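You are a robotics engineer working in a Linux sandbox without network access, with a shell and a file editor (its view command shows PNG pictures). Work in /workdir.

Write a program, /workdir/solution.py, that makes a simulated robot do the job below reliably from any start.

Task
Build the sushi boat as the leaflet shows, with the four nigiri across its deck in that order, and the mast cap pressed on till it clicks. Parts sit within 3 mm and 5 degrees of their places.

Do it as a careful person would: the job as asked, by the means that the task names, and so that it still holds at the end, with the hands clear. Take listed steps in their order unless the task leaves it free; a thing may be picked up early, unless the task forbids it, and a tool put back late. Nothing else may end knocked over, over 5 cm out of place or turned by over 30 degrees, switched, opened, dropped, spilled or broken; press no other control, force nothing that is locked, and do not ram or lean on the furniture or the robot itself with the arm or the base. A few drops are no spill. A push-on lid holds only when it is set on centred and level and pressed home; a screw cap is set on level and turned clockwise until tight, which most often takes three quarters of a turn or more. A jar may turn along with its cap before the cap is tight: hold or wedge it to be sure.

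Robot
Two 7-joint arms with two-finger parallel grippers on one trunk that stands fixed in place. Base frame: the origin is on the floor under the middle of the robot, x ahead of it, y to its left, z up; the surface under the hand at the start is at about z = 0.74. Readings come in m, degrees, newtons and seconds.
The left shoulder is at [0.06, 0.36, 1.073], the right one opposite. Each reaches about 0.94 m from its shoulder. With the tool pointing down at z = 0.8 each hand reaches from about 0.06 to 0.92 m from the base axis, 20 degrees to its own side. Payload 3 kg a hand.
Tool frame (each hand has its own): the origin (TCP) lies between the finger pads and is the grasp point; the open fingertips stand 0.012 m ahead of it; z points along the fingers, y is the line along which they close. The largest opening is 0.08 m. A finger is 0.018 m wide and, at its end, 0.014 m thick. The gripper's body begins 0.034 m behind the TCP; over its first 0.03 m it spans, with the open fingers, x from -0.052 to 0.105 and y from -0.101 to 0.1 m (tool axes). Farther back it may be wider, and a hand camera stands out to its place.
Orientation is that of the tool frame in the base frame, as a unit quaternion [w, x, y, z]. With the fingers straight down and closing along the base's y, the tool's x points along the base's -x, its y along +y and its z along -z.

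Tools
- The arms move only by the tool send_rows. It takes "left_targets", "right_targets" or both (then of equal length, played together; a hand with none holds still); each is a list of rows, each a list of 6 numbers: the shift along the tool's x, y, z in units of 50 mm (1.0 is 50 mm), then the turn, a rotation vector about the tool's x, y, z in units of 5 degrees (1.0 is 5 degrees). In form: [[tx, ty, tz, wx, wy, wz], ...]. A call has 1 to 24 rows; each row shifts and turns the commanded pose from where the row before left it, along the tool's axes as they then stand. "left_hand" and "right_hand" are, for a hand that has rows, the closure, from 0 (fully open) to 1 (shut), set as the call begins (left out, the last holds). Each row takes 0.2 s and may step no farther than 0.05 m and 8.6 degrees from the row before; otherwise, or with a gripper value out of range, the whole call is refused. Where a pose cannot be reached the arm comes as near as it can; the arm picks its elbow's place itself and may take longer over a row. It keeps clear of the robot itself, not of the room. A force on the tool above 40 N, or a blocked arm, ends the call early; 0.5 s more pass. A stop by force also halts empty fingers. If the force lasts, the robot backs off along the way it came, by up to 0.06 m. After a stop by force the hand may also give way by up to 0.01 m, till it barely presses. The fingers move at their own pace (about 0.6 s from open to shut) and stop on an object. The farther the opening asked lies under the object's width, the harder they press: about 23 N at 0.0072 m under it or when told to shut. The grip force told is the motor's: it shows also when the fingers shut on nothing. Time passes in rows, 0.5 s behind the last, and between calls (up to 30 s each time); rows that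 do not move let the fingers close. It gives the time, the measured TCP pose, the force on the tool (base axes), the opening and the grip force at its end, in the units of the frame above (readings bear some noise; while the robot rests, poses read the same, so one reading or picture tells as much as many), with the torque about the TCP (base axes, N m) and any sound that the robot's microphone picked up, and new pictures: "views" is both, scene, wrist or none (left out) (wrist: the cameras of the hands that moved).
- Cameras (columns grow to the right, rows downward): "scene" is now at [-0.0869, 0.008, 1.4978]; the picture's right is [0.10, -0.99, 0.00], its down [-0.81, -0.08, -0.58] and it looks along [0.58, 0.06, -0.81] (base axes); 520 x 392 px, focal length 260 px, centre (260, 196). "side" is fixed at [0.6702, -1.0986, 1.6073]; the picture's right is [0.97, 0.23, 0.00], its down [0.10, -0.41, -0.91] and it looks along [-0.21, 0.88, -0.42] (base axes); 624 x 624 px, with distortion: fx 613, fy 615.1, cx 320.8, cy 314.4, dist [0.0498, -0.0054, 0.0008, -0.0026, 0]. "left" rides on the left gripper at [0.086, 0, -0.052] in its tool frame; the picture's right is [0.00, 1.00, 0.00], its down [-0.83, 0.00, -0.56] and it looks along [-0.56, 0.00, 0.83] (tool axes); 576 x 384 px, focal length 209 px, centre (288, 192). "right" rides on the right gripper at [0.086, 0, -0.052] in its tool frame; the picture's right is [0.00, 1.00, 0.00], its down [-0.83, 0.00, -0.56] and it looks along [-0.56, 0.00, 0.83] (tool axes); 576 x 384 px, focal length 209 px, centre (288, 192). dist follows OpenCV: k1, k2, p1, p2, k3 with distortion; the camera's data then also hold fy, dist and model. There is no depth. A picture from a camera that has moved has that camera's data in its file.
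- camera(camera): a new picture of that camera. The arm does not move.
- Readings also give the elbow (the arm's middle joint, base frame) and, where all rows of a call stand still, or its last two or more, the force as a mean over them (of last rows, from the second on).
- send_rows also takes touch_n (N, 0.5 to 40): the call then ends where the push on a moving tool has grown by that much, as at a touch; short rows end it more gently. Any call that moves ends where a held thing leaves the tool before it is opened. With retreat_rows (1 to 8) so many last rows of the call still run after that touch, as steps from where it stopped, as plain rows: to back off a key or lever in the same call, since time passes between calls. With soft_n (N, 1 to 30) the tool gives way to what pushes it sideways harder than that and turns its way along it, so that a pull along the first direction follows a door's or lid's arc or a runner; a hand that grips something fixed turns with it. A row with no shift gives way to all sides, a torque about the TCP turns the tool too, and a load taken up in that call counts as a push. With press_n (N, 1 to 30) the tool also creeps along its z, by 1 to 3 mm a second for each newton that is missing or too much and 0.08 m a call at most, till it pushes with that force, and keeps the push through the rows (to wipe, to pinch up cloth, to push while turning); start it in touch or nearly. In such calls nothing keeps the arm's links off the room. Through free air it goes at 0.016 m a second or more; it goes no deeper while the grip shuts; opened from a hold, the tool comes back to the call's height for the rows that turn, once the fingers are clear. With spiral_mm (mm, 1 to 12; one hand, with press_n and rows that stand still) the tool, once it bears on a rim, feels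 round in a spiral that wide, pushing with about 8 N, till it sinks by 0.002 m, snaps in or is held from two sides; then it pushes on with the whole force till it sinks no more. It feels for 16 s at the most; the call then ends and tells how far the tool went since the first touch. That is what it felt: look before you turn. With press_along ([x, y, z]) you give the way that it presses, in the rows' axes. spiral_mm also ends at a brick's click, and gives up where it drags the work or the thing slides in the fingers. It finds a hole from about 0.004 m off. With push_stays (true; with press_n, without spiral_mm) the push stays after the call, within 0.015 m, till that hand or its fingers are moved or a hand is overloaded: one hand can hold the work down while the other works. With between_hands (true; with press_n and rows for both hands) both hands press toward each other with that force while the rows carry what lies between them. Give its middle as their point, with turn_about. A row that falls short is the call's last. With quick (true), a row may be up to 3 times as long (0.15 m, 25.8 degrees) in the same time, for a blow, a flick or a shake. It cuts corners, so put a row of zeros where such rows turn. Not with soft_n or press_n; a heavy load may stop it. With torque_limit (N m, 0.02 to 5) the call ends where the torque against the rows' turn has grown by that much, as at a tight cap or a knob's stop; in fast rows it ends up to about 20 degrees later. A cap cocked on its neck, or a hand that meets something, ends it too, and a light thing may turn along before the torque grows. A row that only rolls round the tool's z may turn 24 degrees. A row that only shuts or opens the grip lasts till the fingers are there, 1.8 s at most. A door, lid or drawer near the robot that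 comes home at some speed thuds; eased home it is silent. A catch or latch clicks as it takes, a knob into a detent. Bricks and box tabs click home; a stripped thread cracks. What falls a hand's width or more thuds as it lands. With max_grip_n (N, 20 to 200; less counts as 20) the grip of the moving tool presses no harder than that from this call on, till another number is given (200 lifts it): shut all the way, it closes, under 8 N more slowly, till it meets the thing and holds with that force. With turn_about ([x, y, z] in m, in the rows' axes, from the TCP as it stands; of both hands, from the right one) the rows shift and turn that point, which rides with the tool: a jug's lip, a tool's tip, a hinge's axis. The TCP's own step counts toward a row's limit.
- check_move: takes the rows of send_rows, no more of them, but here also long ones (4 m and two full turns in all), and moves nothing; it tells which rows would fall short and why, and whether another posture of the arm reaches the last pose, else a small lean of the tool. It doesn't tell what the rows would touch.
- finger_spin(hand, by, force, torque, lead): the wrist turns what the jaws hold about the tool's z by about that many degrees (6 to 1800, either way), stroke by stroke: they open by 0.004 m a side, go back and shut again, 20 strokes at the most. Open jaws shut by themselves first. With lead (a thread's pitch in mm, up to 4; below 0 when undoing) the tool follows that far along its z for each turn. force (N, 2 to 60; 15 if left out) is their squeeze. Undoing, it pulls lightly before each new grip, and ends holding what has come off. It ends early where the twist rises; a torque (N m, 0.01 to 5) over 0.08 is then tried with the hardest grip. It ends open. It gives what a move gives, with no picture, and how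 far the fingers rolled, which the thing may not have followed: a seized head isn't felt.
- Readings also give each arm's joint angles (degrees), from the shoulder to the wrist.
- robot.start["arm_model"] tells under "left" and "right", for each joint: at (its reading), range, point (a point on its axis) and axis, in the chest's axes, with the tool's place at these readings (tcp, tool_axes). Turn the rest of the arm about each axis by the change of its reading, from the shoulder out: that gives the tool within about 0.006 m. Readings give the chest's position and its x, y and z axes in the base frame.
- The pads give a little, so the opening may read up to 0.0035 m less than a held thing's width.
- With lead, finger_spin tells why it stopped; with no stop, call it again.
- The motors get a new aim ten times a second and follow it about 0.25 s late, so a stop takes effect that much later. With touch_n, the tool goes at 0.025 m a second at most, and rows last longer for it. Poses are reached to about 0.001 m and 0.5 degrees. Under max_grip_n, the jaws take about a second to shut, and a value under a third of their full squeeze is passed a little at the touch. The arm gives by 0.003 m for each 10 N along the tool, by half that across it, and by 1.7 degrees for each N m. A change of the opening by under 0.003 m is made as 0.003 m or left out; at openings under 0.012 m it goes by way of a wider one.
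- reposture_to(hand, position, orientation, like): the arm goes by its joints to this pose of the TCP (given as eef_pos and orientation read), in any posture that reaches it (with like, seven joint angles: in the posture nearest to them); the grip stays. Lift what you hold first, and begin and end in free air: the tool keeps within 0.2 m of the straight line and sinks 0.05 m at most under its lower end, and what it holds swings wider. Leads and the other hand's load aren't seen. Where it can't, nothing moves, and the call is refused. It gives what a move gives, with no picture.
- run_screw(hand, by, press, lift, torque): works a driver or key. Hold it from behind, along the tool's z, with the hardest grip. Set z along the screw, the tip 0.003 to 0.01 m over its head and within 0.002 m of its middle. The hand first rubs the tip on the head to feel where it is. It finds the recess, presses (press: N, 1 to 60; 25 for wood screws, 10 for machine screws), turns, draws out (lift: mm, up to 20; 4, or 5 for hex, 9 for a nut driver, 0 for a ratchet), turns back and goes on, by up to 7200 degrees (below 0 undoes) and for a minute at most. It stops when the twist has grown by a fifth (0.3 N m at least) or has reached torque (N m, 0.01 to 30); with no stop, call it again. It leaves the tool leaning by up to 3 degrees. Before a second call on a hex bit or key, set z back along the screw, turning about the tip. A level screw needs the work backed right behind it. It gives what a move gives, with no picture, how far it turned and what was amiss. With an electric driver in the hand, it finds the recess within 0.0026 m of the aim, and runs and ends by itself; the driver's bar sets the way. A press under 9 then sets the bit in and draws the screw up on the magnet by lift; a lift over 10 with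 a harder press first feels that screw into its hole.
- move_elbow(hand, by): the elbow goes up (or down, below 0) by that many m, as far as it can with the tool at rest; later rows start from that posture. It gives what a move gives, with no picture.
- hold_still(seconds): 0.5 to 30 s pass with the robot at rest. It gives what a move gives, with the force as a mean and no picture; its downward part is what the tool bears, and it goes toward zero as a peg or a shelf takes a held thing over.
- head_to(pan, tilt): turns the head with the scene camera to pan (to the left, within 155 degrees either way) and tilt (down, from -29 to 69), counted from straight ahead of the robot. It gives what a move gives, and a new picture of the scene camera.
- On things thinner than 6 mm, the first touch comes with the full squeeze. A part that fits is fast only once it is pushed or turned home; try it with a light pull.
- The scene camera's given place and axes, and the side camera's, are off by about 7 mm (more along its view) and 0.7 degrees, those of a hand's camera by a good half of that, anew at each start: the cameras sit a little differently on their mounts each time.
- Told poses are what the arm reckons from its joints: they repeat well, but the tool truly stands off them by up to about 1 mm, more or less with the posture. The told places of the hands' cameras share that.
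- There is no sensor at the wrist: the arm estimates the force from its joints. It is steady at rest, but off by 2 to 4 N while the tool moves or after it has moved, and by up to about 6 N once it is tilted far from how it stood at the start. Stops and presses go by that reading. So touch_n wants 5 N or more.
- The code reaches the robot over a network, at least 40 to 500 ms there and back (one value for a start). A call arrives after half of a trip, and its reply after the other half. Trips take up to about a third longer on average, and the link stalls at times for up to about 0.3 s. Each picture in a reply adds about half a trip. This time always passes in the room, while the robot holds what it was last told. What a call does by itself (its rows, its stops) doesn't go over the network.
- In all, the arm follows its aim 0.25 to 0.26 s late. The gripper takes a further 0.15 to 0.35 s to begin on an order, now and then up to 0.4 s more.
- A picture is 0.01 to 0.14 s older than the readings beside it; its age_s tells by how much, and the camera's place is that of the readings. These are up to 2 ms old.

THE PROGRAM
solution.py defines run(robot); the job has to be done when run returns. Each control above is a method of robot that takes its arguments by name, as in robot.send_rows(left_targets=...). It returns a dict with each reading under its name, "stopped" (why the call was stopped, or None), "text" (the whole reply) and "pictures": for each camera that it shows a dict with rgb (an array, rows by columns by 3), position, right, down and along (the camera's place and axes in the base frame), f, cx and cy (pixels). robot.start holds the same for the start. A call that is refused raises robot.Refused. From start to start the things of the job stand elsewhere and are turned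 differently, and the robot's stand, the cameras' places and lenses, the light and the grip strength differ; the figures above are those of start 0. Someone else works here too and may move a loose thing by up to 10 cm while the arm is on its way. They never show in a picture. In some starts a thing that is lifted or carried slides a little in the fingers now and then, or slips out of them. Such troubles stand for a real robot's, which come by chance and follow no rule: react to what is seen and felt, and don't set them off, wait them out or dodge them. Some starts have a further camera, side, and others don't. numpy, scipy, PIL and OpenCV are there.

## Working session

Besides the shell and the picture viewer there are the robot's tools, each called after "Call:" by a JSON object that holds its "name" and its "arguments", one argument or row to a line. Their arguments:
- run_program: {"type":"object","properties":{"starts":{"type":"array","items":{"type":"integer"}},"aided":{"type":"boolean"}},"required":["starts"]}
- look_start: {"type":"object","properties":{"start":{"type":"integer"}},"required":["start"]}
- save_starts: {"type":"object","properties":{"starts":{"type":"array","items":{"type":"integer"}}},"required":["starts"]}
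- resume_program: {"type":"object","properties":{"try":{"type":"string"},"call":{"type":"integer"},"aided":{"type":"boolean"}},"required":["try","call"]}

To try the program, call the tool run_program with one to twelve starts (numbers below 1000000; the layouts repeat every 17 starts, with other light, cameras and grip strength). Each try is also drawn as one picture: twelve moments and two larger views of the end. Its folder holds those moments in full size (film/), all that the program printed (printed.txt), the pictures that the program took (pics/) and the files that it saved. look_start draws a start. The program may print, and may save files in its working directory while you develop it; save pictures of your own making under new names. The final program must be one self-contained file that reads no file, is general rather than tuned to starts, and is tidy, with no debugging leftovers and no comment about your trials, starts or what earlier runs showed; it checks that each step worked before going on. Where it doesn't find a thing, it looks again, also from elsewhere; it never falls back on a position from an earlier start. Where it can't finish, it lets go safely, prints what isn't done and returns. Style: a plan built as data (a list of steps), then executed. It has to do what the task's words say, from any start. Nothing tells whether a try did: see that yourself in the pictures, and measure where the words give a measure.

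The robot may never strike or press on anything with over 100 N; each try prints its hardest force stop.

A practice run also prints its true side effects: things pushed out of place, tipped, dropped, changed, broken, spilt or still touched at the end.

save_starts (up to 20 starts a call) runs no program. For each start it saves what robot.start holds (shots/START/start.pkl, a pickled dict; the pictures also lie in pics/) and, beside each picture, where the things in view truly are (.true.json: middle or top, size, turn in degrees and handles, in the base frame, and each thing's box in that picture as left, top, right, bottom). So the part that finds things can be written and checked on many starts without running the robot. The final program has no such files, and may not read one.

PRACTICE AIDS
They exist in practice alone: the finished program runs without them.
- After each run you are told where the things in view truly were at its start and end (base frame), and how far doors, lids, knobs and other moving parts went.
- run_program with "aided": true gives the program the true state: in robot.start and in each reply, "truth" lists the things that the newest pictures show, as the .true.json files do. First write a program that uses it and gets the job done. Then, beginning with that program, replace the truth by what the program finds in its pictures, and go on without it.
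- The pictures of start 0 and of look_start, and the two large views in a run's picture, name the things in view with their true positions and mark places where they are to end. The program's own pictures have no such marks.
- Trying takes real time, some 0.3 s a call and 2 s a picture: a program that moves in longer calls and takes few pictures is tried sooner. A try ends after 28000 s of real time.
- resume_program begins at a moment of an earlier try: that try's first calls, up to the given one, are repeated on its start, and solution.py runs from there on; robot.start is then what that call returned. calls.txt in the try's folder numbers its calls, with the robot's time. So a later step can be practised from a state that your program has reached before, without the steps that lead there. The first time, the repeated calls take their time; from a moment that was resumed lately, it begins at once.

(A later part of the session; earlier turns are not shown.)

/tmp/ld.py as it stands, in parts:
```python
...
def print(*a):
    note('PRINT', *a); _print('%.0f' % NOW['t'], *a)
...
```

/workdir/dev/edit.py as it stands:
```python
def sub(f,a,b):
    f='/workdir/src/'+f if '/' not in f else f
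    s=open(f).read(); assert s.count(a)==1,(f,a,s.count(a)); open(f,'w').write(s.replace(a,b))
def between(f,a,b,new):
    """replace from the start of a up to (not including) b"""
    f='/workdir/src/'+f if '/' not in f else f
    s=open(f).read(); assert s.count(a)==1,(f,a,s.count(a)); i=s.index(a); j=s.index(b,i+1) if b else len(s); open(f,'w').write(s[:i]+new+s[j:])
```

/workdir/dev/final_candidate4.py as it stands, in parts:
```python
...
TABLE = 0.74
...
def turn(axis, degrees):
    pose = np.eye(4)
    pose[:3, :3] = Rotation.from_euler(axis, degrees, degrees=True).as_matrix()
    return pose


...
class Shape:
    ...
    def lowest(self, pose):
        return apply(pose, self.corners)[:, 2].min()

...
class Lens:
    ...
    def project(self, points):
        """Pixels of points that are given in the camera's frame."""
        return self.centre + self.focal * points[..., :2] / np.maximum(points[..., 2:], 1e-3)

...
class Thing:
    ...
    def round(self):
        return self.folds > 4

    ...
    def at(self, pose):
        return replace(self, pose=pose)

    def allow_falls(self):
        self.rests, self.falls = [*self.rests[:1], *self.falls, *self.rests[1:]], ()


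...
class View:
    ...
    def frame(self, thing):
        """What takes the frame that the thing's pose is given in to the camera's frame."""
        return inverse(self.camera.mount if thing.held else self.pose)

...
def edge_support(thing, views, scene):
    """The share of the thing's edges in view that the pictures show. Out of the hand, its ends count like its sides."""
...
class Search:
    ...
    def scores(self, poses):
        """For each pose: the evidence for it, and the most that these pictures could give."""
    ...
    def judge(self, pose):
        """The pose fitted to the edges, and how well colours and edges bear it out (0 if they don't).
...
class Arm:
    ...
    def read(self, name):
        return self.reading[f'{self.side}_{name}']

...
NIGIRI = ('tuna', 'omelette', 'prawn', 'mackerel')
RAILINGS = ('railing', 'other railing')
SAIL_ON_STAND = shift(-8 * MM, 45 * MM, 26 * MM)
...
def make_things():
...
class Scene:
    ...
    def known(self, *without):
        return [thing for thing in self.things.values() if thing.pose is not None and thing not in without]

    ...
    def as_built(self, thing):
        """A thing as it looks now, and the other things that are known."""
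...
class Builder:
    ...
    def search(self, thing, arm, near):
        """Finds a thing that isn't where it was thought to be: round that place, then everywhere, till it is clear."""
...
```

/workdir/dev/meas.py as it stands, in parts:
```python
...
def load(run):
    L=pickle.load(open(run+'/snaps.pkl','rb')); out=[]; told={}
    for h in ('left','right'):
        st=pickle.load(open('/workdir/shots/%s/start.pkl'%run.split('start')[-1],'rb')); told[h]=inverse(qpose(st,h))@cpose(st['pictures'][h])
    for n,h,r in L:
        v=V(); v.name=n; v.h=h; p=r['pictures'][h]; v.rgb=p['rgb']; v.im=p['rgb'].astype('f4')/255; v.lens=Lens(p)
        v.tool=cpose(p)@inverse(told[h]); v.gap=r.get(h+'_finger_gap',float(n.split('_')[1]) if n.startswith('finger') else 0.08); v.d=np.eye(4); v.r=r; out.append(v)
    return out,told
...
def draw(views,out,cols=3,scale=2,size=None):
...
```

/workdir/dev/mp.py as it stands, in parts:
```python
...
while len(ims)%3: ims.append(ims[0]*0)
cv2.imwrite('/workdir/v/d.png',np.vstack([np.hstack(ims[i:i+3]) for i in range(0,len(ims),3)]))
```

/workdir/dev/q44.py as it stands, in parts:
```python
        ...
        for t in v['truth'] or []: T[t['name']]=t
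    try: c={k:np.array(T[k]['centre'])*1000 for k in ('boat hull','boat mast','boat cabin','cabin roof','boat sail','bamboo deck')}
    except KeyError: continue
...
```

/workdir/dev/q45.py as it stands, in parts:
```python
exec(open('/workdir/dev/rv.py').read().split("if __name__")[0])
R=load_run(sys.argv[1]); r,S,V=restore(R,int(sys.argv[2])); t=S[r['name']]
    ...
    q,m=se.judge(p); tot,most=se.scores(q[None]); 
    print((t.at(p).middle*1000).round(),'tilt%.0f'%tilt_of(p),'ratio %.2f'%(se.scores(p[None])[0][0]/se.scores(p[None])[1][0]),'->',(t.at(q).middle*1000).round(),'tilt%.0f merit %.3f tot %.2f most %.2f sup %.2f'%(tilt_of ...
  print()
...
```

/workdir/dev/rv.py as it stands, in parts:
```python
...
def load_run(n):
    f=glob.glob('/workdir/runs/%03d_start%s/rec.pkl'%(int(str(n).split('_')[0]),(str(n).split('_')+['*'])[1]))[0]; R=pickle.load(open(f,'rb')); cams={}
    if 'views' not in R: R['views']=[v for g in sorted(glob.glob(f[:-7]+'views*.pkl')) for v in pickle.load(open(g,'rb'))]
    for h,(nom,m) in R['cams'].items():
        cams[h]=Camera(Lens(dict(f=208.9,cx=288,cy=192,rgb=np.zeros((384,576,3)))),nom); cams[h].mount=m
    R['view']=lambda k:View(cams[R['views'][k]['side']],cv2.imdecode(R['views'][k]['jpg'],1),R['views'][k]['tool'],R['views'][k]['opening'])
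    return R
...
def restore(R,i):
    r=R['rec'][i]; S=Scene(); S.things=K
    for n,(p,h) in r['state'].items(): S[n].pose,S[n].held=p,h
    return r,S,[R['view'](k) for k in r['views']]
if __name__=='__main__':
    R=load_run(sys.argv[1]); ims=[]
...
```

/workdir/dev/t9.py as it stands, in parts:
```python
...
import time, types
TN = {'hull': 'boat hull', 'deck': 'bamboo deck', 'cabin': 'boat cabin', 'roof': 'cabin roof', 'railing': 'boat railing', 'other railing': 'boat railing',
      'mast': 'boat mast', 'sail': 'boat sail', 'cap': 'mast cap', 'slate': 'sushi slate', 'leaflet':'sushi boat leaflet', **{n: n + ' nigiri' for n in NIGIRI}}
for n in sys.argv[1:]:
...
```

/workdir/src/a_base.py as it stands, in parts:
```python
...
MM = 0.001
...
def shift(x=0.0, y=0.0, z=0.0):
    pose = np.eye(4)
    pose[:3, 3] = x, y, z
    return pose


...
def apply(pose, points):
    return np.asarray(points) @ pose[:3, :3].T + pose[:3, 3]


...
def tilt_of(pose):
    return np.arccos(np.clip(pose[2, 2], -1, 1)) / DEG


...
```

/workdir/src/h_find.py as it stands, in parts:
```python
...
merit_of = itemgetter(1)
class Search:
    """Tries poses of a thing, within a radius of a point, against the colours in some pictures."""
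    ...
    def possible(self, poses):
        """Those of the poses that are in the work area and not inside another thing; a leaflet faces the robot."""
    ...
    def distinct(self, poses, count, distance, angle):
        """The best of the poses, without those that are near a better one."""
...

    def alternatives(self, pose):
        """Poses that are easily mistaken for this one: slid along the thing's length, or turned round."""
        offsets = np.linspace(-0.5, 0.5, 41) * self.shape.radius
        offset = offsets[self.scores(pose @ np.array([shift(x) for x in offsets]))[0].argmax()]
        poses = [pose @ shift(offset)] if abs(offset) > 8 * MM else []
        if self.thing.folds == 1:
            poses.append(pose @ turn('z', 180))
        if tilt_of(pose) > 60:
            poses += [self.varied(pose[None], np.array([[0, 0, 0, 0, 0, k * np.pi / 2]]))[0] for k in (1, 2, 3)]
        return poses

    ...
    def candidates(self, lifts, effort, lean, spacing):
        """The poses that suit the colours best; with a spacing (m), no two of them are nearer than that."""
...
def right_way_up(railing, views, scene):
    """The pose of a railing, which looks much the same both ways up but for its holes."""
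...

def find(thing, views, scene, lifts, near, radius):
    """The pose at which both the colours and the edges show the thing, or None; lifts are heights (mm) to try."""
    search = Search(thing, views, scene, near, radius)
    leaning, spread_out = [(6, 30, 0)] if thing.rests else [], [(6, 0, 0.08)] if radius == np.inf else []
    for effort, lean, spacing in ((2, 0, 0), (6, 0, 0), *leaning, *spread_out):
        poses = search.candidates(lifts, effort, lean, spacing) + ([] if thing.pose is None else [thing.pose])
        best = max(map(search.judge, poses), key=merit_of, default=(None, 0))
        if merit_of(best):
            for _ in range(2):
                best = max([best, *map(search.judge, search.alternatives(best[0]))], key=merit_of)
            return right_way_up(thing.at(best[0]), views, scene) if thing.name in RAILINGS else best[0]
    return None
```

```bash
cd /workdir && cat src/j_arm.py; ls runs | tail -40; ls runs/*/rec.pkl | wc -l; df -h . | tail -1
```

```text
# ---------------------------------------------------------------- moving an arm

ROW_UNITS = np.repeat([0.05, 5 * DEG], 3)
STILL = [0.0] * 6
FULLY_OPEN = 0.08
TIGHT, ROOMY = -2 * MM, 15 * MM  # margins, beyond the hand's own of 3 mm, for going straight up and for swinging
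RELAXED = np.array([-10, 0, 120, 0, 70]) * DEG  # the inner joints, with the hand high up and pointing down


def rows_along(poses):
    return [(to_vector(inverse(a) @ b) / ROW_UNITS).tolist() for a, b in zip(poses, poses[1:])]


def camera_pose(picture):
    return from_axes(picture['position'], [picture['right'], picture['down'], picture['along']])


class Arm:
    def __init__(self, robot, side):
        self.robot, self.side, self.reading = robot, side, robot.start
        start = robot.start
        self.chain = Chain(start['arm_model'][side], from_axes(start['chest position'], start['chest axes']))
        picture = start['pictures'][side]
        self.camera = Camera(Lens(picture), inverse(self.pose) @ camera_pose(picture))
        self.outward = 1 if side == 'left' else -1
        self.home = shift(0.38, 0.5 * self.outward, 1.08) @ POINT_DOWN
        self.aim, self.sounds, self.stalls, self.gripped = self.pose, '', 0, 0
        self.load = self.taken = self.leave = None  # what it holds, how it took that and how it is to leave it

    def read(self, name):
        return self.reading[f'{self.side}_{name}']

    @property
    def pose(self):
        pose = shift(*self.read('eef_pos'))
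        pose[:3, :3] = Rotation.from_quat(np.roll(self.read('orientation'), -1)).as_matrix()
        return pose

    @property
    def joints(self):
        return np.array(self.read('joint angles')) * DEG

    @property
    def opening(self):
        return self.read('finger_gap')

    @property
    def at_home(self):
        return apart(self.aim, self.home)[0] < 0.02

    def feels(self, force=0.3):
        """Whether the fingers press on something with this force (N); a doubtful reading is taken again."""
        readings = [self.read('finger_force')]
        while len(readings) < 4 and abs(np.mean(readings) - force) < 0.7:
            self.send([STILL])
            readings.append(self.read('finger_force'))
        return self.opening > 3 * MM and np.mean(readings) > force

    def take_picture(self):
        if self.side not in self.reading.get('pictures', {}):
            self.send([STILL], views='wrist')
        picture = self.reading['pictures'][self.side]
        tool = camera_pose(picture) @ inverse(self.camera.nominal)
        tool[:3, 3] = self.pose[:3, 3]
        return View(self.camera, picture['rgb'], tool, self.opening)

    def send(self, rows, **options):
        """Plays the rows and tells why they were stopped, if they were."""
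        for first in range(0, len(rows), 24):
            try:
                self.reading = self.robot.send_rows(**{f'{self.side}_targets': rows[first:first + 24]}, **options)
            except self.robot.Refused as refusal:
                self.aim = self.pose
                raise Setback(refusal) from refusal
            self.sounds += str(self.reading.get('heard') or '')
            if self.reading['stopped']:
                break
        return self.reading['stopped']

    def move(self, goal, stride=0.03, touch=None, rest=2):
        """Goes in a straight line. Tells whether it got there: with touch (N) it ends at a touch instead."""
        rows = rows_along(line(self.aim, goal, stride, 6)) + [STILL] * rest
        stopped = self.send(rows, **({'touch_n': touch} if touch else {}))
        if stopped and 'as much as was asked' in stopped:
            fine = line(self.aim, goal, 0.2 * MM, 6)
            self.aim = min(fine, key=lambda pose: np.linalg.norm((pose - self.pose)[:3, 3]))
            return False
        self.aim = self.pose if stopped else goal
        if stopped:
            raise Setback(stopped)
        return True

    def settle(self, goal):
        """Goes to a pose in free air. The arm ignores tiny steps, so each try comes in from a little way off."""
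        aside = raised(goal, 3 * MM) @ turn('z', 1.2)
        for _ in range(3):
            rows = rows_along(line(self.aim, aside, 0.005, 6)) + [STILL, *rows_along([aside, goal]), STILL]
            stopped = self.send(rows, touch_n=15)
            self.aim = self.pose
            distance, angle = apart(self.pose, goal)
            if stopped or distance > 6 * MM or angle > 3:
                raise Setback(stopped or 'the arm fell short')
            if distance < 0.6 * MM and angle < 0.2:
                break

    def set_fingers(self, opening):
        closure = float(np.clip(1 - opening / FULLY_OPEN, 0, 1))
        if self.send([STILL] * 4, **{f'{self.side}_hand': closure}):
            self.aim = self.pose

    def squeeze_gently(self, width, opening):
        """The jaws bite hard on a thing that is much wider than asked, so each try asks just a little less.

        A light touch is enough once the pads have sunk in; before that it may be no more than a corner's.
        """
        for depth in np.arange(-0.3, 5.5, 0.3):
            self.set_fingers(width - depth * MM)
            if self.feels(np.interp(width - self.opening, (0, 0.6 * MM), (1.1, 0.5))):
                return
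            self.set_fingers(opening)

    def press(self, force, rows=10):
        """Pushes along the fingers with this force (N)."""
        start = self.aim
        self.send([STILL] * rows, press_n=force)
        sunk = (inverse(start) @ self.pose)[2, 3] + 0.55 * MM * abs(self.read('contact_force')[2])
        self.aim = start @ shift(z=sunk)

    def clearance(self, pose, obstacles, opening=None, margin=3):
        hand = hand_shape(round((self.opening if opening is None else opening) / MM), margin)
        return hand.clearance(pose, obstacles)

    def links_clear(self, joints, obstacles):
        """Whether forearm and wrist keep off the other arm's column, the table and the obstacles in these postures."""
        tools, points, axes = self.chain.forward(joints)
        elbow, wrist, knuckle = points[:, 3], points[:, 4], tools[:, :3, 3] - 0.21 * tools[:, :3, 2]
        bulge, column = wrist - 0.075 * self.outward * axes[:, 5], self.chain.points[0] * [1, -1, 1]
        if np.linalg.norm((np.vstack([wrist, knuckle, tools[:, :3, 3]]) - column)[:, :2], axis=1).min() < 0.21:
            return False
        for centres, radius in ((wrist, 0.105), (np.vstack([bulge, (elbow + 3 * bulge) / 4]), 0.07),
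                                (np.vstack([(elbow + wrist) / 2, (elbow + 3 * wrist) / 4, knuckle]), 0.08)):
            bottom = centres[:, 2].min() - radius
            if bottom < TABLE or (cKDTree(centres).query(obstacles[obstacles[:, 2] > bottom][::3])[0] < radius).any():
                return False
        return True

    def strains(self, tools, obstacles):
        """The strain of having the tool at each of these poses; inf where it can't be there."""
        postures, strains = self.chain.postures(tools)
        free = [self.links_clear(posture, obstacles) and self.clearance(tool, obstacles) > 0.02
                for tool, posture in zip(tools, postures)]
        return np.where(free, strains, np.inf)

    def body(self):
        """Points on the hand and on what it holds."""
        clouds = [hand_shape(round(self.opening / MM), 0).skin.points]
        clouds += [apply(self.load.pose, self.load.shape.skin.points)] if self.load else []
        return apply(self.pose, np.vstack(clouds))

    def passes(self, poses, obstacles, margin):
        """Whether the hand and its load keep the margin from the obstacles at all these poses."""
        return all(self.clearance(pose, obstacles) > margin and
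                   (not self.load or self.load.shape.clearance(pose @ self.load.pose, obstacles) > margin)
                   for pose in poses)

    def legs(self, start, end, depth=3):
        """Postures to pass on the way between two, so that the tool stays near the straight line."""
        path = np.linspace(start, end, 13)
        tools = self.chain.forward(path)[0]
        straight = np.linspace(tools[0, :3, 3], tools[-1, :3, 3], 13)
        stray = tools[:, :3, 3] - straight
        if depth and (stray[:, 2].min() < -0.015 or np.abs(stray).max() > 0.08):
            middle, reached = self.chain.solve((shift(*-stray[6]) @ tools[6])[None], path[6:7], relax=0, rounds=15)
            if reached[0]:
                return self.legs(start, middle[0], depth - 1) + self.legs(middle[0], end, depth - 1)
        return [end]

    def can_step(self, goal, obstacles):
        """Whether the goal is close by, with a straight way to it that is free."""
        distance, angle = apart(self.aim, goal)
        if distance > 0.13 or angle > 25:
            return False
        posture, reached = self.chain.solve(goal[None], [self.joints], relax=0, rounds=15)
        return (reached[0] and self.links_clear(posture, obstacles)
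                and self.passes(line(self.aim, goal, 0.008, 4)[1:], obstacles, 0.005))

    def can_reach(self, goal, obstacles):
        """Whether the arm gets to the goal with ease, and has room there."""
        if self.can_step(goal, obstacles):
            return True
        easy = self.passes([goal], obstacles, 6 * MM) and self.chain.postures([goal])[1][0] < 4
        return easy and any(self.routes(goal, obstacles))

    def ladder(self, pose, posture, obstacles):
        """Poses from this one straight up, as far as the arm can go, each with its posture."""
        poses = np.array([raised(pose, rise) for rise in np.arange(0.0125, max(0.06, 1.16 - pose[2, 3]), 0.0125)])
        postures, reached = self.chain.solve(poses, [posture] * len(poses), relax=0, rounds=15)
        free = [good and self.passes([above], obstacles, TIGHT) for above, good in zip(poses, reached)]
        rungs = [(pose, posture), *zip(poses, postures)][:1 + [*free, False].index(False)]
        return [rung for rung in rungs[:-1] if self.passes(rung[:1], obstacles, ROOMY)][::2] + rungs[-1:]

    def routes(self, goal, obstacles):
        """Free ways to the goal, the simplest first: each is a pose to rise to and the postures to swing through."""
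        (posture,), (strain,) = self.chain.postures([goal])
        if not (np.isfinite(strain) and self.links_clear(posture, obstacles) and self.passes([goal], obstacles, TIGHT)):
            return
        ups, downs = self.ladder(self.aim, self.joints, obstacles), self.ladder(goal, posture, obstacles)
        heights = [np.array([pose[2, 3] for pose, _ in rungs]) for rungs in (ups, downs)]
        pairs = dict.fromkeys(tuple(np.abs(own - level).argmin() for own in heights)
                              for level in np.sort(np.hstack(heights)))
        for by_hub, (up, down) in itertools.product((False, True), pairs):
            (risen, start), (_, end) = ups[up], downs[down]
            hub = np.r_[start[0] + end[0], 2 * RELAXED, start[6] + end[6]] / 2
            postures = self.legs(start, hub) + self.legs(hub, end) if by_hub else self.legs(start, end)
            path = np.vstack([np.linspace(a, b, 2 + int(np.abs(b - a).max() / (2.5 * DEG)))
                              for a, b in zip([start] + postures, postures)])
            if self.passes(self.chain.forward(path)[0], obstacles, ROOMY) and self.links_clear(path, obstacles):
                yield risen, postures

    def swing(self, posture, splits=2):
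        """Goes to a posture by the joints; a swing that is refused is tried in halves."""
        pose = self.chain.forward(posture)[0][0]
        orientation = np.roll(Rotation.from_matrix(pose[:3, :3]).as_quat(), 1)
        try:
            self.reading = self.robot.reposture_to(hand=self.side, position=pose[:3, 3].tolist(),
                                                   orientation=orientation.tolist(), like=(posture / DEG).tolist())
        except self.robot.Refused:
            if not splits:
                self.chain.shunned.append(posture)
                raise
            self.swing((self.joints + posture) / 2, splits - 1)
            return self.swing(posture, splits - 1)
        self.aim = self.pose if self.reading['stopped'] else pose
        if self.reading['stopped']:
            raise Setback(self.reading['stopped'])

    def travel(self, goal, obstacles):
        """Rises as far as it must, swings over to the goal and comes down to it."""
        if self.can_step(goal, obstacles):
            return self.move(goal)
        for _ in range(3):
            risen, postures = next(self.routes(goal, obstacles), (None, None))
            if postures is None:
                break
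            if risen[2, 3] > self.aim[2, 3] + MM:
                self.move(risen, rest=0)
            try:
                for posture in postures:
                    self.swing(posture)
            except self.robot.Refused:
                self.move(raised(self.aim, np.clip(1.15 - self.aim[2, 3], 0, 0.04)))
                continue
            return self.move(goal)
        raise Setback('found no free way')
047_start174
047_start175
047_start176
047_start177
048_start170
048_start187
048_start200
048_start201
048_start202
048_start203
048_start204
048_start221
049_start178
049_start179
049_start180
049_start181
049_start182
049_start183
049_start184
049_start185
050_start186
050_start188
050_start189
050_start190
050_start191
050_start192
050_start193
050_start194
051_start192
052_start192
053_start192
054_start192
055_start192
055_start195
055_start196
055_start197
055_start198
055_start199
055_start58
055_start84
70
/dev/vda        252G   11G   71G  13% /
```

```bash
cd /workdir && export OMP_NUM_THREADS=1 OPENBLAS_NUM_THREADS=1; cat > dev/q47.py <<'E'
import glob,pickle,numpy as np,re
for d in sorted(glob.glob('/workdir/runs/0[345]*/')):
    if not glob.glob(d+'views00.pkl'): continue
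    t=open(d+'log.txt').read()
    mv=[l for l in t.split('\n') if 'TRUTH' in l and np.linalg.norm(np.array(l.split('[')[1][:-1].split(),float)[:2])>20]
    if not mv: continue
    V=[v for g in sorted(glob.glob(d+'views*.pkl')) for v in pickle.load(open(g,'rb'))]
    for l in mv[:2]:
        T=float(l.split()[0]); name=re.search('TRUTH (.*) moved',l)[1]
        a=[u for v in V if v['t']<T-0.06 for u in v['truth'] or [] if u['name']==name]; b=[u for v in V if v['t']>=T-0.06 for u in v['truth'] or [] if u['name']==name]
        if a and b: print(d.split('/')[-2],l,'yaw',a[-1]['yaw'],b[0]['yaw'])
E
python dev/q47.py
```

```text
042_start111  611.8 TRUTH tuna nigiri moved [55.0 48.0 0.0] yaw 87.0 89.0
042_start114  563.2 TRUTH tuna nigiri moved [-16.0 -53.0 0.0] yaw 83.0 79.0
042_start116  127.3 TRUTH bamboo deck moved [-13.0 -82.0 0.0] yaw 98.0 98.0
042_start68  445.6 TRUTH cabin roof moved [-3.0 -66.0 0.0] yaw -170.0 -170.0
045_start129 1221.6 TRUTH mast cap moved [65.0 -80.0 0.0] yaw 179.0 -157.0
045_start132  575.5 TRUTH tuna nigiri moved [25.0 0.0 0.0] yaw -43.0 -43.0
045_start132 1909.9 TRUTH mast cap moved [51.0 26.0 0.0] yaw 92.0 88.0
046_start143  717.8 TRUTH prawn nigiri moved [78.0 -30.0 0.0] yaw 57.0 58.0
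046_start145  486.6 TRUTH cabin roof moved [65.0 54.0 0.0] yaw -178.0 -178.0
046_start150  423.2 TRUTH cabin roof moved [-67.0 14.0 0.0] yaw -102.0 -103.0
055_start192 1070.0 TRUTH mast cap moved [0.0 90.0 0.0] yaw -29.0 -173.0
055_start199  108.1 TRUTH bamboo deck moved [-30.0 0.0 0.0] yaw -97.0 -97.0
055_start84 1150.2 TRUTH mast cap moved [7.0 -61.0 0.0] yaw -117.0 -59.0
```

```bash
cd /workdir && export OMP_NUM_THREADS=1 OPENBLAS_NUM_THREADS=1; cat > /tmp/e1.py <<'E'
exec(open('dev/edit.py').read())
sub('h_find.py','''    def alternatives(self, pose):''','''    def shifted(self, pose):
        """The poses that suit the colours best among those that differ from this one by a push along the table."""
        pushes = np.mgrid[-110:111:5, -110:111:5].reshape(2, -1).T * MM
        return list(self.distinct(self.possible(np.array([shift(*push) @ pose for push in pushes])), 3, 0.015, 180))

    def alternatives(self, pose):''')
between('h_find.py','def find(',None,'''def stands_out(thing, views, scene):
    """Whether so many of the thing's edges show that its pose is beyond doubt."""
    return edge_support(thing, views, scene) > 1.6 * thing.sharpness


def find(thing, views, scene, lifts, near, radius):
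    """The pose at which both the colours and the edges show the thing, or None; lifts are heights (mm) to try."""
    search, new = Search(thing, views, scene, near, radius), thing.pose is None
    best = max(map(search.judge, [] if new else [thing.pose, *search.shifted(thing.pose)]), **BY_MERIT)
    leaning, spread_out = [(6, 30, 0)] if thing.rests else [], [(6, 0, 0.08)] if radius == np.inf else []
    for effort, lean, spacing in ((2, 0, 0), (6, 0, 0), *leaning, *spread_out):
        best = max([best, *map(search.judge, search.candidates(lifts, effort, lean, spacing))], **BY_MERIT)
        if merit_of(best):
            for _ in range(2):
                best = max([best, *map(search.judge, search.alternatives(best[0]))], **BY_MERIT)
            if new or stands_out(thing.at(best[0]), views, scene):
                break
    if not merit_of(best):
        return None
    return right_way_up(thing.at(best[0]), views, scene) if thing.name in RAILINGS else best[0]
''')
sub('h_find.py','''    best = max(map(search.judge, [] if new else [thing.pose, *search.shifted(thing.pose)]), **BY_MERIT)
''','''    best = (None, 0) if new else max(map(search.judge, [thing.pose, *search.shifted(thing.pose)]), key=merit_of)
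''')
s=open('src/h_find.py').read().replace('**BY_MERIT','key=merit_of'); open('src/h_find.py','w').write(s)
E
python /tmp/e1.py; grep -n "def shift" -A6 src/a_base.py
cat > dev/q48.py <<'E'
"""replay spots: q48.py RUN_START:rec ..."""
exec(open('/workdir/dev/rv.py').read().split("if __name__")[0])
TN = {'hull': 'boat hull', 'deck': 'bamboo deck', 'cabin': 'boat cabin', 'roof': 'cabin roof', 'railing': 'boat railing', 'other railing': 'boat railing',
      'mast': 'boat mast', 'sail': 'boat sail', 'cap': 'mast cap', 'slate': 'sushi slate', 'leaflet': 'sushi boat leaflet', **{n: n + ' nigiri' for n in NIGIRI}}
def truth_err(R,k,t,pose):
    m=apply(pose,t.shape.middle)
    for kk in range(k,max(k-8,-1),-1):
        c=[u for u in R['views'][kk]['truth'] or [] if u['name']==TN[t.name]]
        if c:
            u=min(c,key=lambda u:np.linalg.norm(m-u['centre'])); return ((m-u['centre'])/MM).round(1),u.get('tilt')
    return None,None
if __name__=='__main__':
  for a in sys.argv[1:]:
    run,recs=a.split(':'); R=load_run(run)
    for i in recs.split(','):
        K=make_things(); r,S,V=restore(R,int(i)); t=S[r['name']]
        if len(V)>3: t.allow_falls()
        args=r['args']; model,others=S.as_built(t); t0=time.process_time()
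        p=find(model,V,others,*args)
        print(run,i,t.name,len(V),'none' if p is None else ('sup %.2f tilt %.0f'%(edge_support(t.at(p),V,others),tilt_of(p)),truth_err(R,r['views'][-1],t,p)),'%.0fs'%(time.process_time()-t0),flush=True)
E
python dev/q48.py 55_199:14,14,14 55_198:91,92,93,94,91,92 42_111:76 46_143:89 45_129:145 46_138:179 46_145:182 46_147:83,84
```

```text
34:def shift(x=0.0, y=0.0, z=0.0):
35-    pose = np.eye(4)
36-    pose[:3, 3] = x, y, z
37-    return pose
38-
39-
40-def turn(axis, degrees):
55_199 14 deck 3 ('sup 0.74 tilt 0', (array([-0.3, -0.3, -0.8]), 0)) 3s
55_199 14 deck 3 ('sup 0.74 tilt 0', (array([-0.3, -0.3, -0.8]), 0)) 2s
55_199 14 deck 3 ('sup 0.74 tilt 0', (array([-0.3, -0.3, -0.8]), 0)) 3s
55_198 91 prawn 4 ('sup 0.40 tilt 130', (array([-0.8, -3.2,  4.1]), 47)) 19s
55_198 92 prawn 4 ('sup 0.42 tilt 131', (array([-1.1, -3.5,  4.6]), 47)) 16s
55_198 93 prawn 16 ('sup 0.37 tilt 129', (array([-1.3, -2.9,  3.2]), 47)) 52s
55_198 94 prawn 4 ('sup 0.46 tilt 131', (array([-0.5, -3.7,  4.6]), 47)) 20s
55_198 91 prawn 4 ('sup 0.43 tilt 130', (array([-1.1, -3. ,  4.3]), 47)) 18s
55_198 92 prawn 4 ('sup 0.41 tilt 129', (array([-1.1, -3.5,  2.5]), 47)) 17s
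42_111 76 tuna 3 ('sup 0.35 tilt 0', (array([-54.5, -48.5,   0.7]), 0)) 11s
46_143 89 prawn 3 ('sup 0.45 tilt 0', (array([-78.1,  29.3,  -0. ]), 0)) 9s
45_129 145 cap 3 ('sup 0.35 tilt 85', (array([-66. ,  81.3,  -0.4]), 86)) 3s
46_138 179 mackerel 4 ('sup 0.41 tilt 117', (array([ 7.2, -7.5, 13.6]), 0)) 14s
46_145 182 omelette 4 none 10s
46_147 83 omelette 4 ('sup 0.47 tilt 90', (array([  65.8, -299.9,   52.6]), 0)) 14s
46_147 84 omelette 4 ('sup 0.45 tilt 126', (array([  86.7, -290.4,   45.7]), 0)) 17s
```

```bash
cd /workdir && export OMP_NUM_THREADS=1 OPENBLAS_NUM_THREADS=1; grep -n "prawn" runs/055_start198/log.txt | head -40; cat > dev/q49.py <<'E'
exec(open('/workdir/dev/q48.py').read().split("if __name__")[0])
R=load_run('55_198'); r,S,V=restore(R,91); t=S['prawn']; t.allow_falls()
print([u for u in R['views'][r['views'][-1]]['truth'] if 'prawn' in u['name']])
model,others=S.as_built(t)
p=r['result'][0]; se=Search(model,V,others,*r['args'][1:])
def rep(tag,p):
    q,m=se.judge(p); tot,most=se.scores(q[None])
    print(tag,'tilt%.0f'%tilt_of(p),'->',truth_err(R,r['views'][-1],t,q),'tilt%.0f merit %.3f tot %.2f most %.2f sup %.2f low %.1f'%(tilt_of(q),m,tot[0],most[0],edge_support(t.at(q),V,others),(t.shape.lowest(q)-TABLE)/MM),len(se.possible(q[None])))
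    return q
rep('alias',p)
c=t.shape.middle; out=[]
for ax in 'xyz':
    out.append(rep('flip'+ax,p@shift(*c)@turn(ax,180)@shift(*-c)))
for ang in (90,-90):
    out.append(rep('roll%d'%ang,p@shift(*c)@turn('y',ang)@shift(*-c)))
t.pose=out[1]
draw(V,[t],'/workdir/v/d.png',4,3,S.known(),t,(380,380))
E
python dev/q49.py
```

```text
11:  78.0  #10 spot prawn 14 views ratio0.51 sup0.52 moved0 err[-0.5 0.1 0.6] yaw0.2 tilt0/0
167: 701.1 APPROACH prawn right cost0.0 w60 open78 lean0 [-0.0 0.0 17.3] call 376
168: 724.9  #89 spot prawn 3 views ratio0.57 sup0.74 moved1 err[-0.1 -0.2 -0.4] yaw0.2 tilt0/0
170: 724.9 GRASP prawn
173: 870.0 PRINT Setback: missed the prawn
175: 872.4 APPROACH prawn left cost0.1 w60 open78 lean0 [-0.0 0.0 17.3] call 493
176: 888.8 TRUTH prawn nigiri moved [0.0 -7.0 -1.0]
177: 894.6  #90 spot prawn 3 views NOT FOUND
178: 894.6 SEARCH prawn
179: 933.4  #91 spot prawn 4 views ratio0.46 sup0.34 moved11 err[-0.6 -3.9 3.9] yaw-16.4 tilt124/47
180: 973.2  #92 spot prawn 4 views ratio0.37 sup0.40 moved11 err[-1.4 -3.5 3.4] yaw0.1 tilt130/47
181:1064.6  #93 spot prawn 16 views ratio0.35 sup0.34 moved10 err[-1.2 -3.1 3.1] yaw1.2 tilt130/47
182:1064.6 SEARCH prawn
183:1125.2  #94 spot prawn 4 views ratio0.44 sup0.42 moved2 err[-0.7 -3.5 5.2] yaw-0.7 tilt131/47
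184:1154.1  #95 spot prawn 4 views ratio0.35 sup0.43 moved2 err[-0.6 -3.9 5.0] yaw1.4 tilt131/47
185:1234.3  #96 spot prawn 16 views ratio0.32 sup0.36 moved1 err[-1.0 -4.5 4.1] yaw-1.2 tilt134/47
186:1234.3 PULL OUT prawn call 631
187:1273.5 SEARCH prawn
188:1303.7  #97 spot prawn 4 views ratio0.61 sup0.44 moved198 err[-2.6 -5.7 6.3] yaw0.7 tilt135/47
189:1303.7 PRINT moved: prawn 198 at 1303.7
190:1331.2  #98 spot prawn 4 views ratio0.40 sup0.43 moved197 err[-2.2 -6.8 5.8] yaw-0.3 tilt129/47
191:1331.2 PRINT moved: prawn 197 at 1331.2
192:1411.7  #99 spot prawn 16 views ratio0.40 sup0.38 moved199 err[-1.7 -5.0 4.7] yaw1.8 tilt134/47
193:1411.7 PRINT moved: prawn 199 at 1411.7
194:1411.7 SEARCH prawn
195:1453.5  #100 spot prawn 4 views ratio0.32 sup0.36 moved3 err[-1.1 -4.9 4.3] yaw0.4 tilt134/47
196:1481.7  #101 spot prawn 4 views ratio0.35 sup0.35 moved3 err[-0.8 -4.1 4.6] yaw-9.6 tilt131/47
197:1568.3  #102 spot prawn 16 views ratio0.39 sup0.34 moved5 err[-0.5 -3.0 3.2] yaw-18.3 tilt127/47
198:1568.3 PULL OUT prawn call 767
199:1621.5 SEARCH prawn
200:1652.0  #103 spot prawn 4 views ratio0.59 sup0.45 moved199 err[-1.4 -5.6 6.1] yaw-2.6 tilt133/47
201:1652.0 PRINT moved: prawn 199 at 1652.0
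202:1689.6  #104 spot prawn 4 views ratio0.41 sup0.43 moved198 err[-2.6 -6.7 5.6] yaw-2.8 tilt130/47
203:1689.6 PRINT moved: prawn 198 at 1689.6
204:1772.9  #105 spot prawn 16 views ratio0.40 sup0.40 moved200 err[-1.4 -4.6 3.7] yaw-1.3 tilt135/47
205:1772.9 PRINT moved: prawn 200 at 1772.9
206:1772.9 SEARCH prawn
207:1813.5  #106 spot prawn 4 views ratio0.41 sup0.38 moved3 err[-1.0 -3.9 4.2] yaw0.1 tilt132/47
208:1841.4  #107 spot prawn 4 views ratio0.38 sup0.43 moved3 err[-0.7 -3.3 4.5] yaw-6.4 tilt130/47
209:1921.7  #108 spot prawn 16 views ratio0.33 sup0.37 moved3 err[-0.8 -4.4 3.6] yaw-6.3 tilt132/47Traceback (most recent call last):
  File "/workdir/dev/q49.py", line 1, in <module>
    exec(open('/workdir/dev/q48.py').read().split("if __name__")[0])
    ~~~~^^^^^^^^^^^^^^^^^^^^^^^^^^^^^^^^^^^^^^^^^^^^^^^^^^^^^^^^^^^^
  File "<string>", line 2
    exec(open('/workdir/dev/rv.py').read().split("
                                                 ^
SyntaxError: unterminated string literal (detected at line 2)
```

View /workdir/v/d.png

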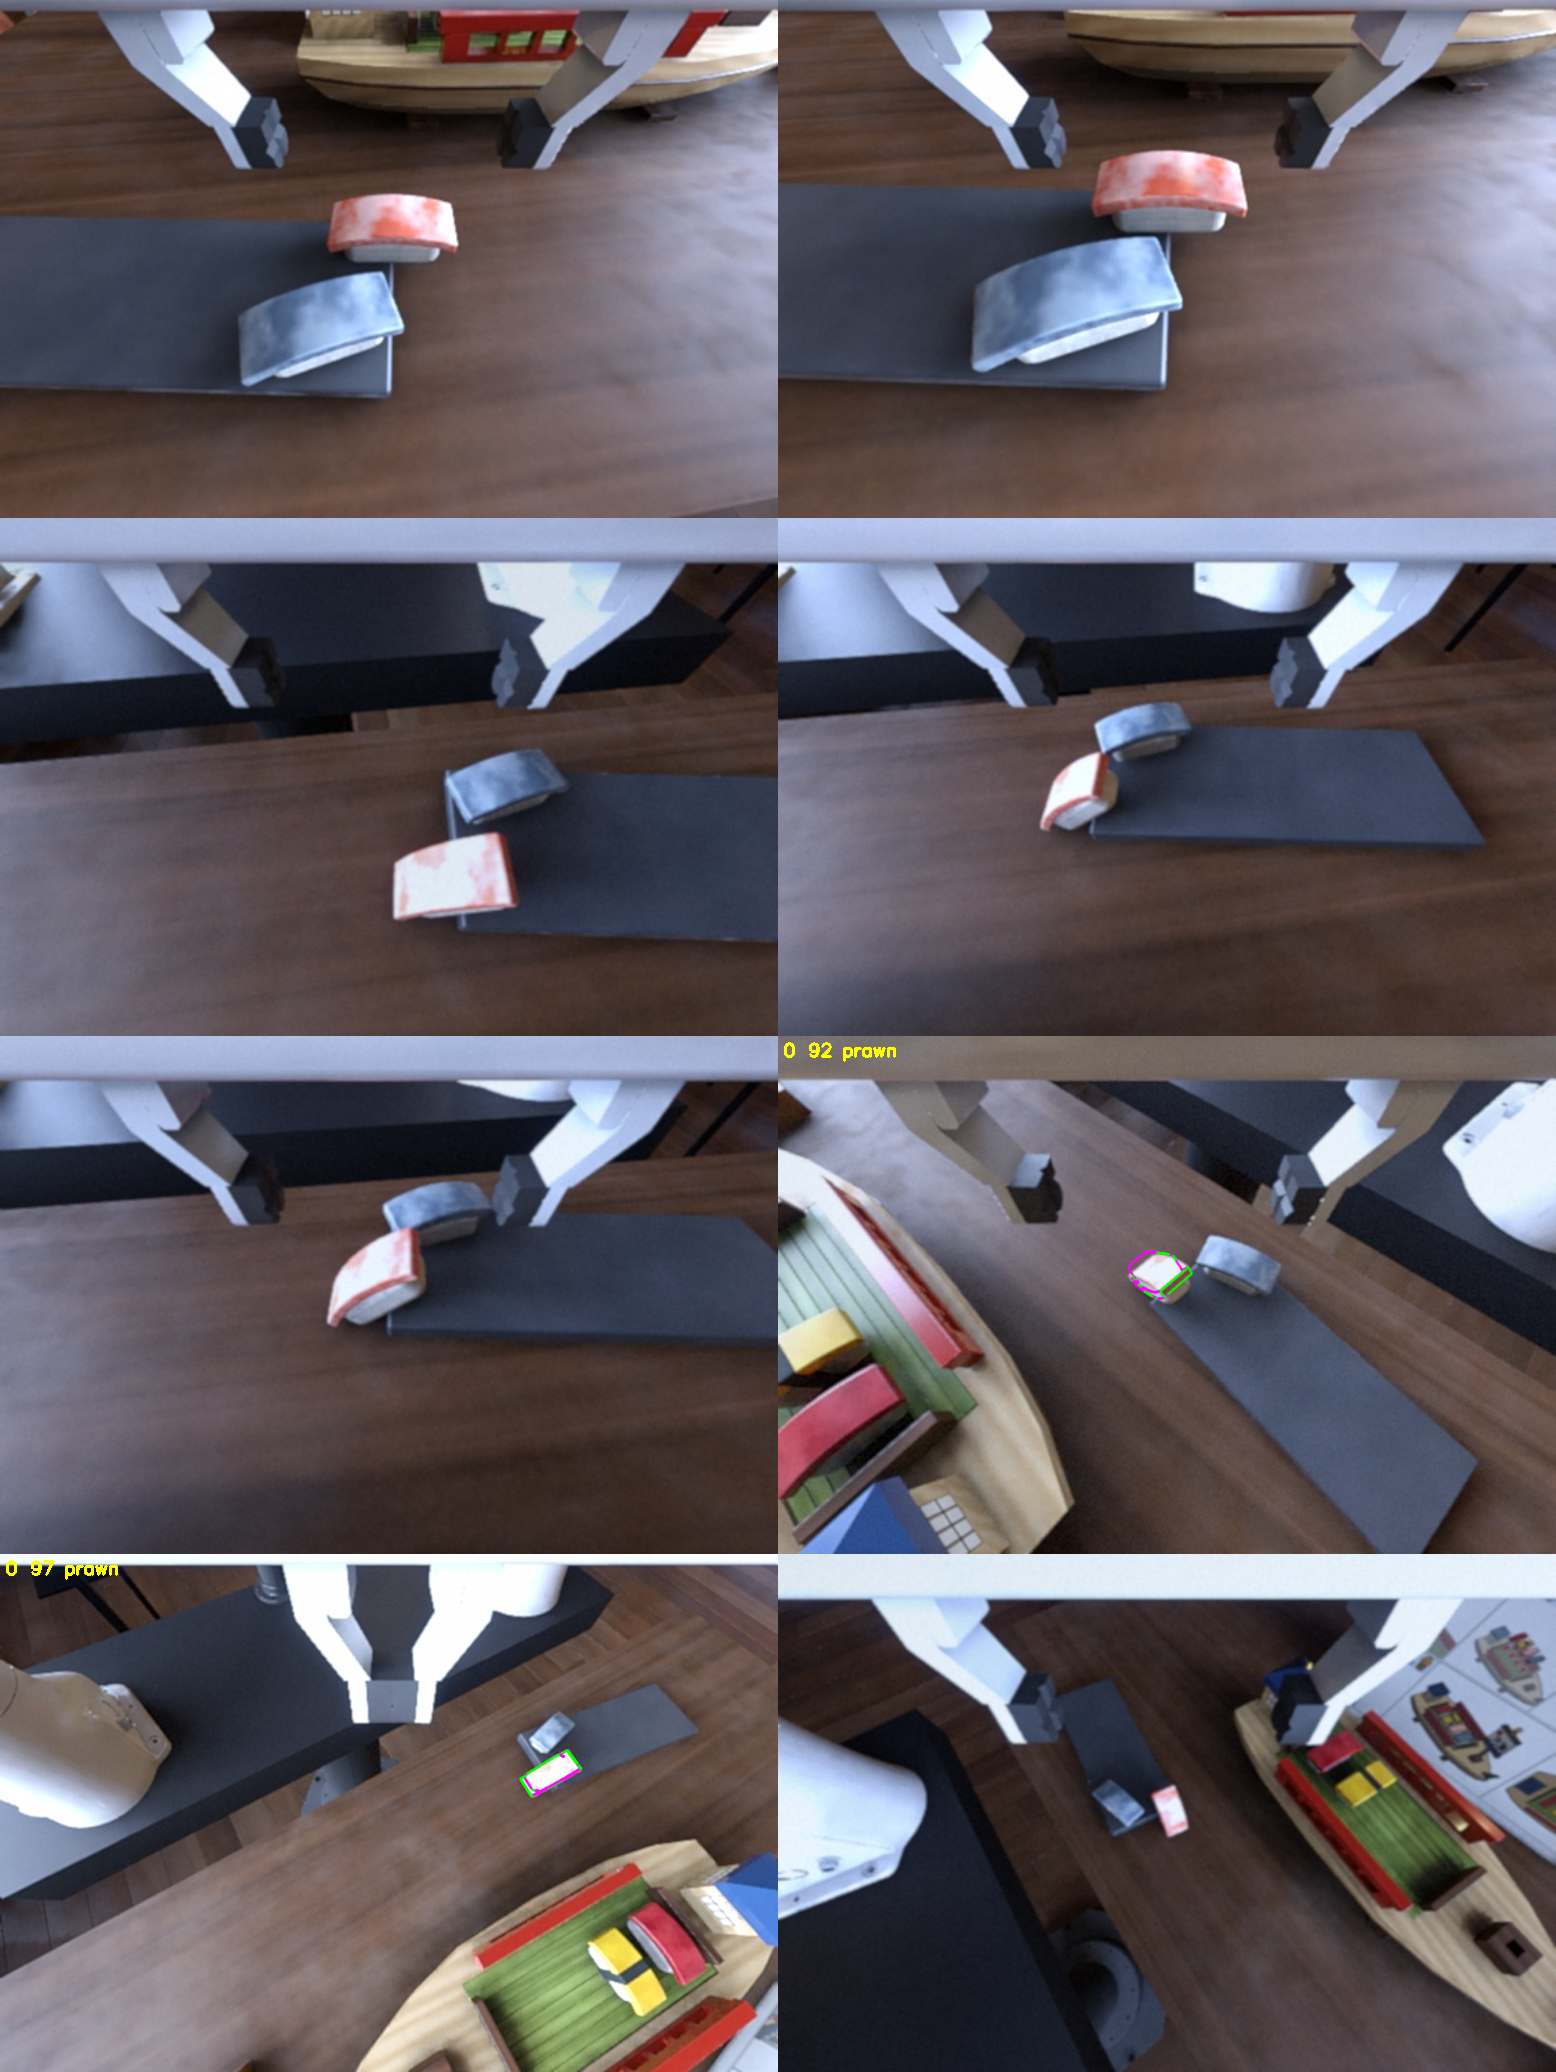

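```bash
cd /workdir && export OMP_NUM_THREADS=1 OPENBLAS_NUM_THREADS=1; sed -i "1s/.*/exec(open('\/workdir\/dev\/q48.py').read().rsplit('if __name__',1)[0])/" dev/q49.py; python dev/q49.py
```

```text
[{'name': 'prawn nigiri', 'centre': [0.374, 0.136, 0.764], 'size': [0.027, 0.06, 0.026], 'yaw': 171.0, 'tilt': 47, 'foot_top_z': [0.733, 0.795]}]
alias tilt124 -> (array([-0.6, -4.6,  3.3]), 47) tilt126 merit 0.065 tot 0.35 most 0.88 sup 0.38 low -2.5 1
flipx tilt56 -> (array([-0.5, -0.1,  1.5]), 47) tilt45 merit 0.000 tot -0.04 most 0.84 sup 0.61 low 2.1 1
flipy tilt56 -> (array([-0.6, -0.1,  1.4]), 47) tilt45 merit 0.000 tot -0.07 most 0.86 sup 0.62 low 1.9 1
flipz tilt124 -> (array([-0.6, -4.6,  3.4]), 47) tilt126 merit 0.053 tot 0.27 most 0.85 sup 0.38 low -2.4 1
roll90 tilt78 -> (array([-0.3, -3.7,  7.4]), 47) tilt92 merit 0.000 tot 0.11 most 0.74 sup 0.37 low -1.3 1
roll-90 tilt102 -> (array([ 0.1, -0.8,  5.8]), 47) tilt108 merit 0.000 tot 0.25 most 0.82 sup 0.33 low -2.8 1
```

```bash
cd /workdir && export OMP_NUM_THREADS=1 OPENBLAS_NUM_THREADS=1; cut -c1-200 src/c_hues.py; cat >> dev/q49.py <<'E'
q=out[0]
for v,maps in zip(V,se.maps):
    loc=v.frame(t)@q; P=apply(loc,se.points); px=v.lens.project(P).round().astype(int); facing=-( (se.normals@loc[:3,:3].T)*P).sum(1)>0.02
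    for L in range(len(maps)):
        k=facing&(se.layers==L)
        if k.any(): print(L,k.sum(),'ev %.2f'%maps[L][px[k,1],px[k,0]].mean(),np.percentile(v.rgb[px[k,1],px[k,0]],[10,50,90],axis=0).round().tolist())
E
python dev/q49.py | tail -9
```

```text
# ---------------------------------------------------------------- colours

PALETTE = {
    'table': '231812 3d2b24 503930 55423e 664c42 725b57 6f656c 8f828e',
    'walnut': '221109 342628 543a30 6e5855 9b92a1',
    'pine': '77634a 9f886f bba994 c3ab8b e0c8ac dfcfc1 f8e6cc',
    'oak': '412413 7d5b41 9d765d a98b7f c6aeb2',
    'green': '5d6a3f 60753b 78904e 819878 8ea663 a6bdaa',
    'blue': '101220 29283e 1b2c59 343f6a 2c4a8c 7d91cc',
    'red': '5b110e 76322e 9a2521 a93b3c 9f5f6d dcb6d4',
    'tuna': '801922 782b2e a72733 bb384b b65465 b77e91',
    'prawn': '8d5450 b17674 d8786f de9898 e9b3ba f1cdd9',
    'omelette': '382004 5e3c06 8a5c06 b4840c 826828 c2a026 c0a347 eecf41 fcec73 ebde99',
    'mackerel': '4d5c75 637494 748bb2 889abb 98b1da bbd2f4',
    'rice': '7a7a83 98989e aeb2c3 c8c8cc eef1f8',
    'cloth': '882423 999398 b4b0b8 ccc9d2 eef1f8',
    'paper': '64646c 7a6d58 80736c 9c8e88 969aaa b2b2be ccd1e4 eef1f8',
    'slate': '303440 3f4659 484a57 545d73 78829f',
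    'brass': '361c09 462803 6b4817 977845 a07c24 e8cc70 fff6dc',
}


def tone(rgb):
    """Colours as points in a space in which one unit is about what a material varies by."""
    logs = np.log(rgb + 16.0)
    chroma = logs[:, :2] - logs[:, 1:]
    size = np.linalg.norm(chroma, axis=1, keepdims=True) / 0.4 + 1e-6
    chroma = chroma * np.arcsinh(size) / size
    return np.c_[chroma @ [1, 1] / 0.12, chroma @ [1, -1] / 0.07, logs.mean(axis=1) / 0.17]


@lru_cache(maxsize=None)
def likelihoods(material=None):
    """How well each of 64 x 64 x 64 colours suits the material, or any material."""
    if not material:
        return sum(likelihoods(name) for name in PALETTE)
    swatches = tone(np.array([list(bytes.fromhex(code)) for code in PALETTE[material].split()]))
    colours = tone(np.indices((64, 64, 64)).reshape(3, -1).T * 4 + 2)
    fits = sum((1 + ((colours - swatch) ** 2).sum(axis=1) / 6) ** -4.5 for swatch in swatches)
    return (fits / len(swatches)).astype(np.float32)


def odds(material, instead, codes):
    """How far each of these colours speaks for the material (up to 1) or against it (down to -1)."""
    own = likelihoods(material)[codes]
    rivals = likelihoods(instead)[codes] + 0.04 * (likelihoods()[codes] - own)
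    return np.clip(np.log(own / (rivals + 3e-4) + 1e-9) / 2, -1, 1)
roll-90 tilt102 -> (array([ 0.1, -0.8,  5.8]), 47) tilt108 merit 0.000 tot 0.25 most 0.82 sup 0.33 low -2.8 1
0 71 ev -0.69 [[135.0, 122.0, 129.0], [206.0, 195.0, 207.0], [225.0, 233.0, 244.0]]
1 42 ev -0.39 [[82.0, 60.0, 60.0], [126.0, 118.0, 135.0], [180.0, 168.0, 186.0]]
0 83 ev -0.73 [[136.0, 121.0, 129.0], [201.0, 196.0, 206.0], [221.0, 229.0, 240.0]]
1 32 ev -0.49 [[71.0, 61.0, 61.0], [96.0, 96.0, 112.0], [141.0, 139.0, 158.0]]
0 83 ev 0.17 [[132.0, 102.0, 113.0], [217.0, 174.0, 190.0], [238.0, 241.0, 255.0]]
1 25 ev -0.51 [[126.0, 95.0, 107.0], [168.0, 143.0, 158.0], [233.0, 197.0, 218.0]]
0 82 ev 0.16 [[107.0, 91.0, 100.0], [203.0, 160.0, 176.0], [223.0, 218.0, 237.0]]
1 33 ev -0.49 [[85.0, 81.0, 92.0], [130.0, 123.0, 142.0], [179.0, 154.0, 172.0]]
```

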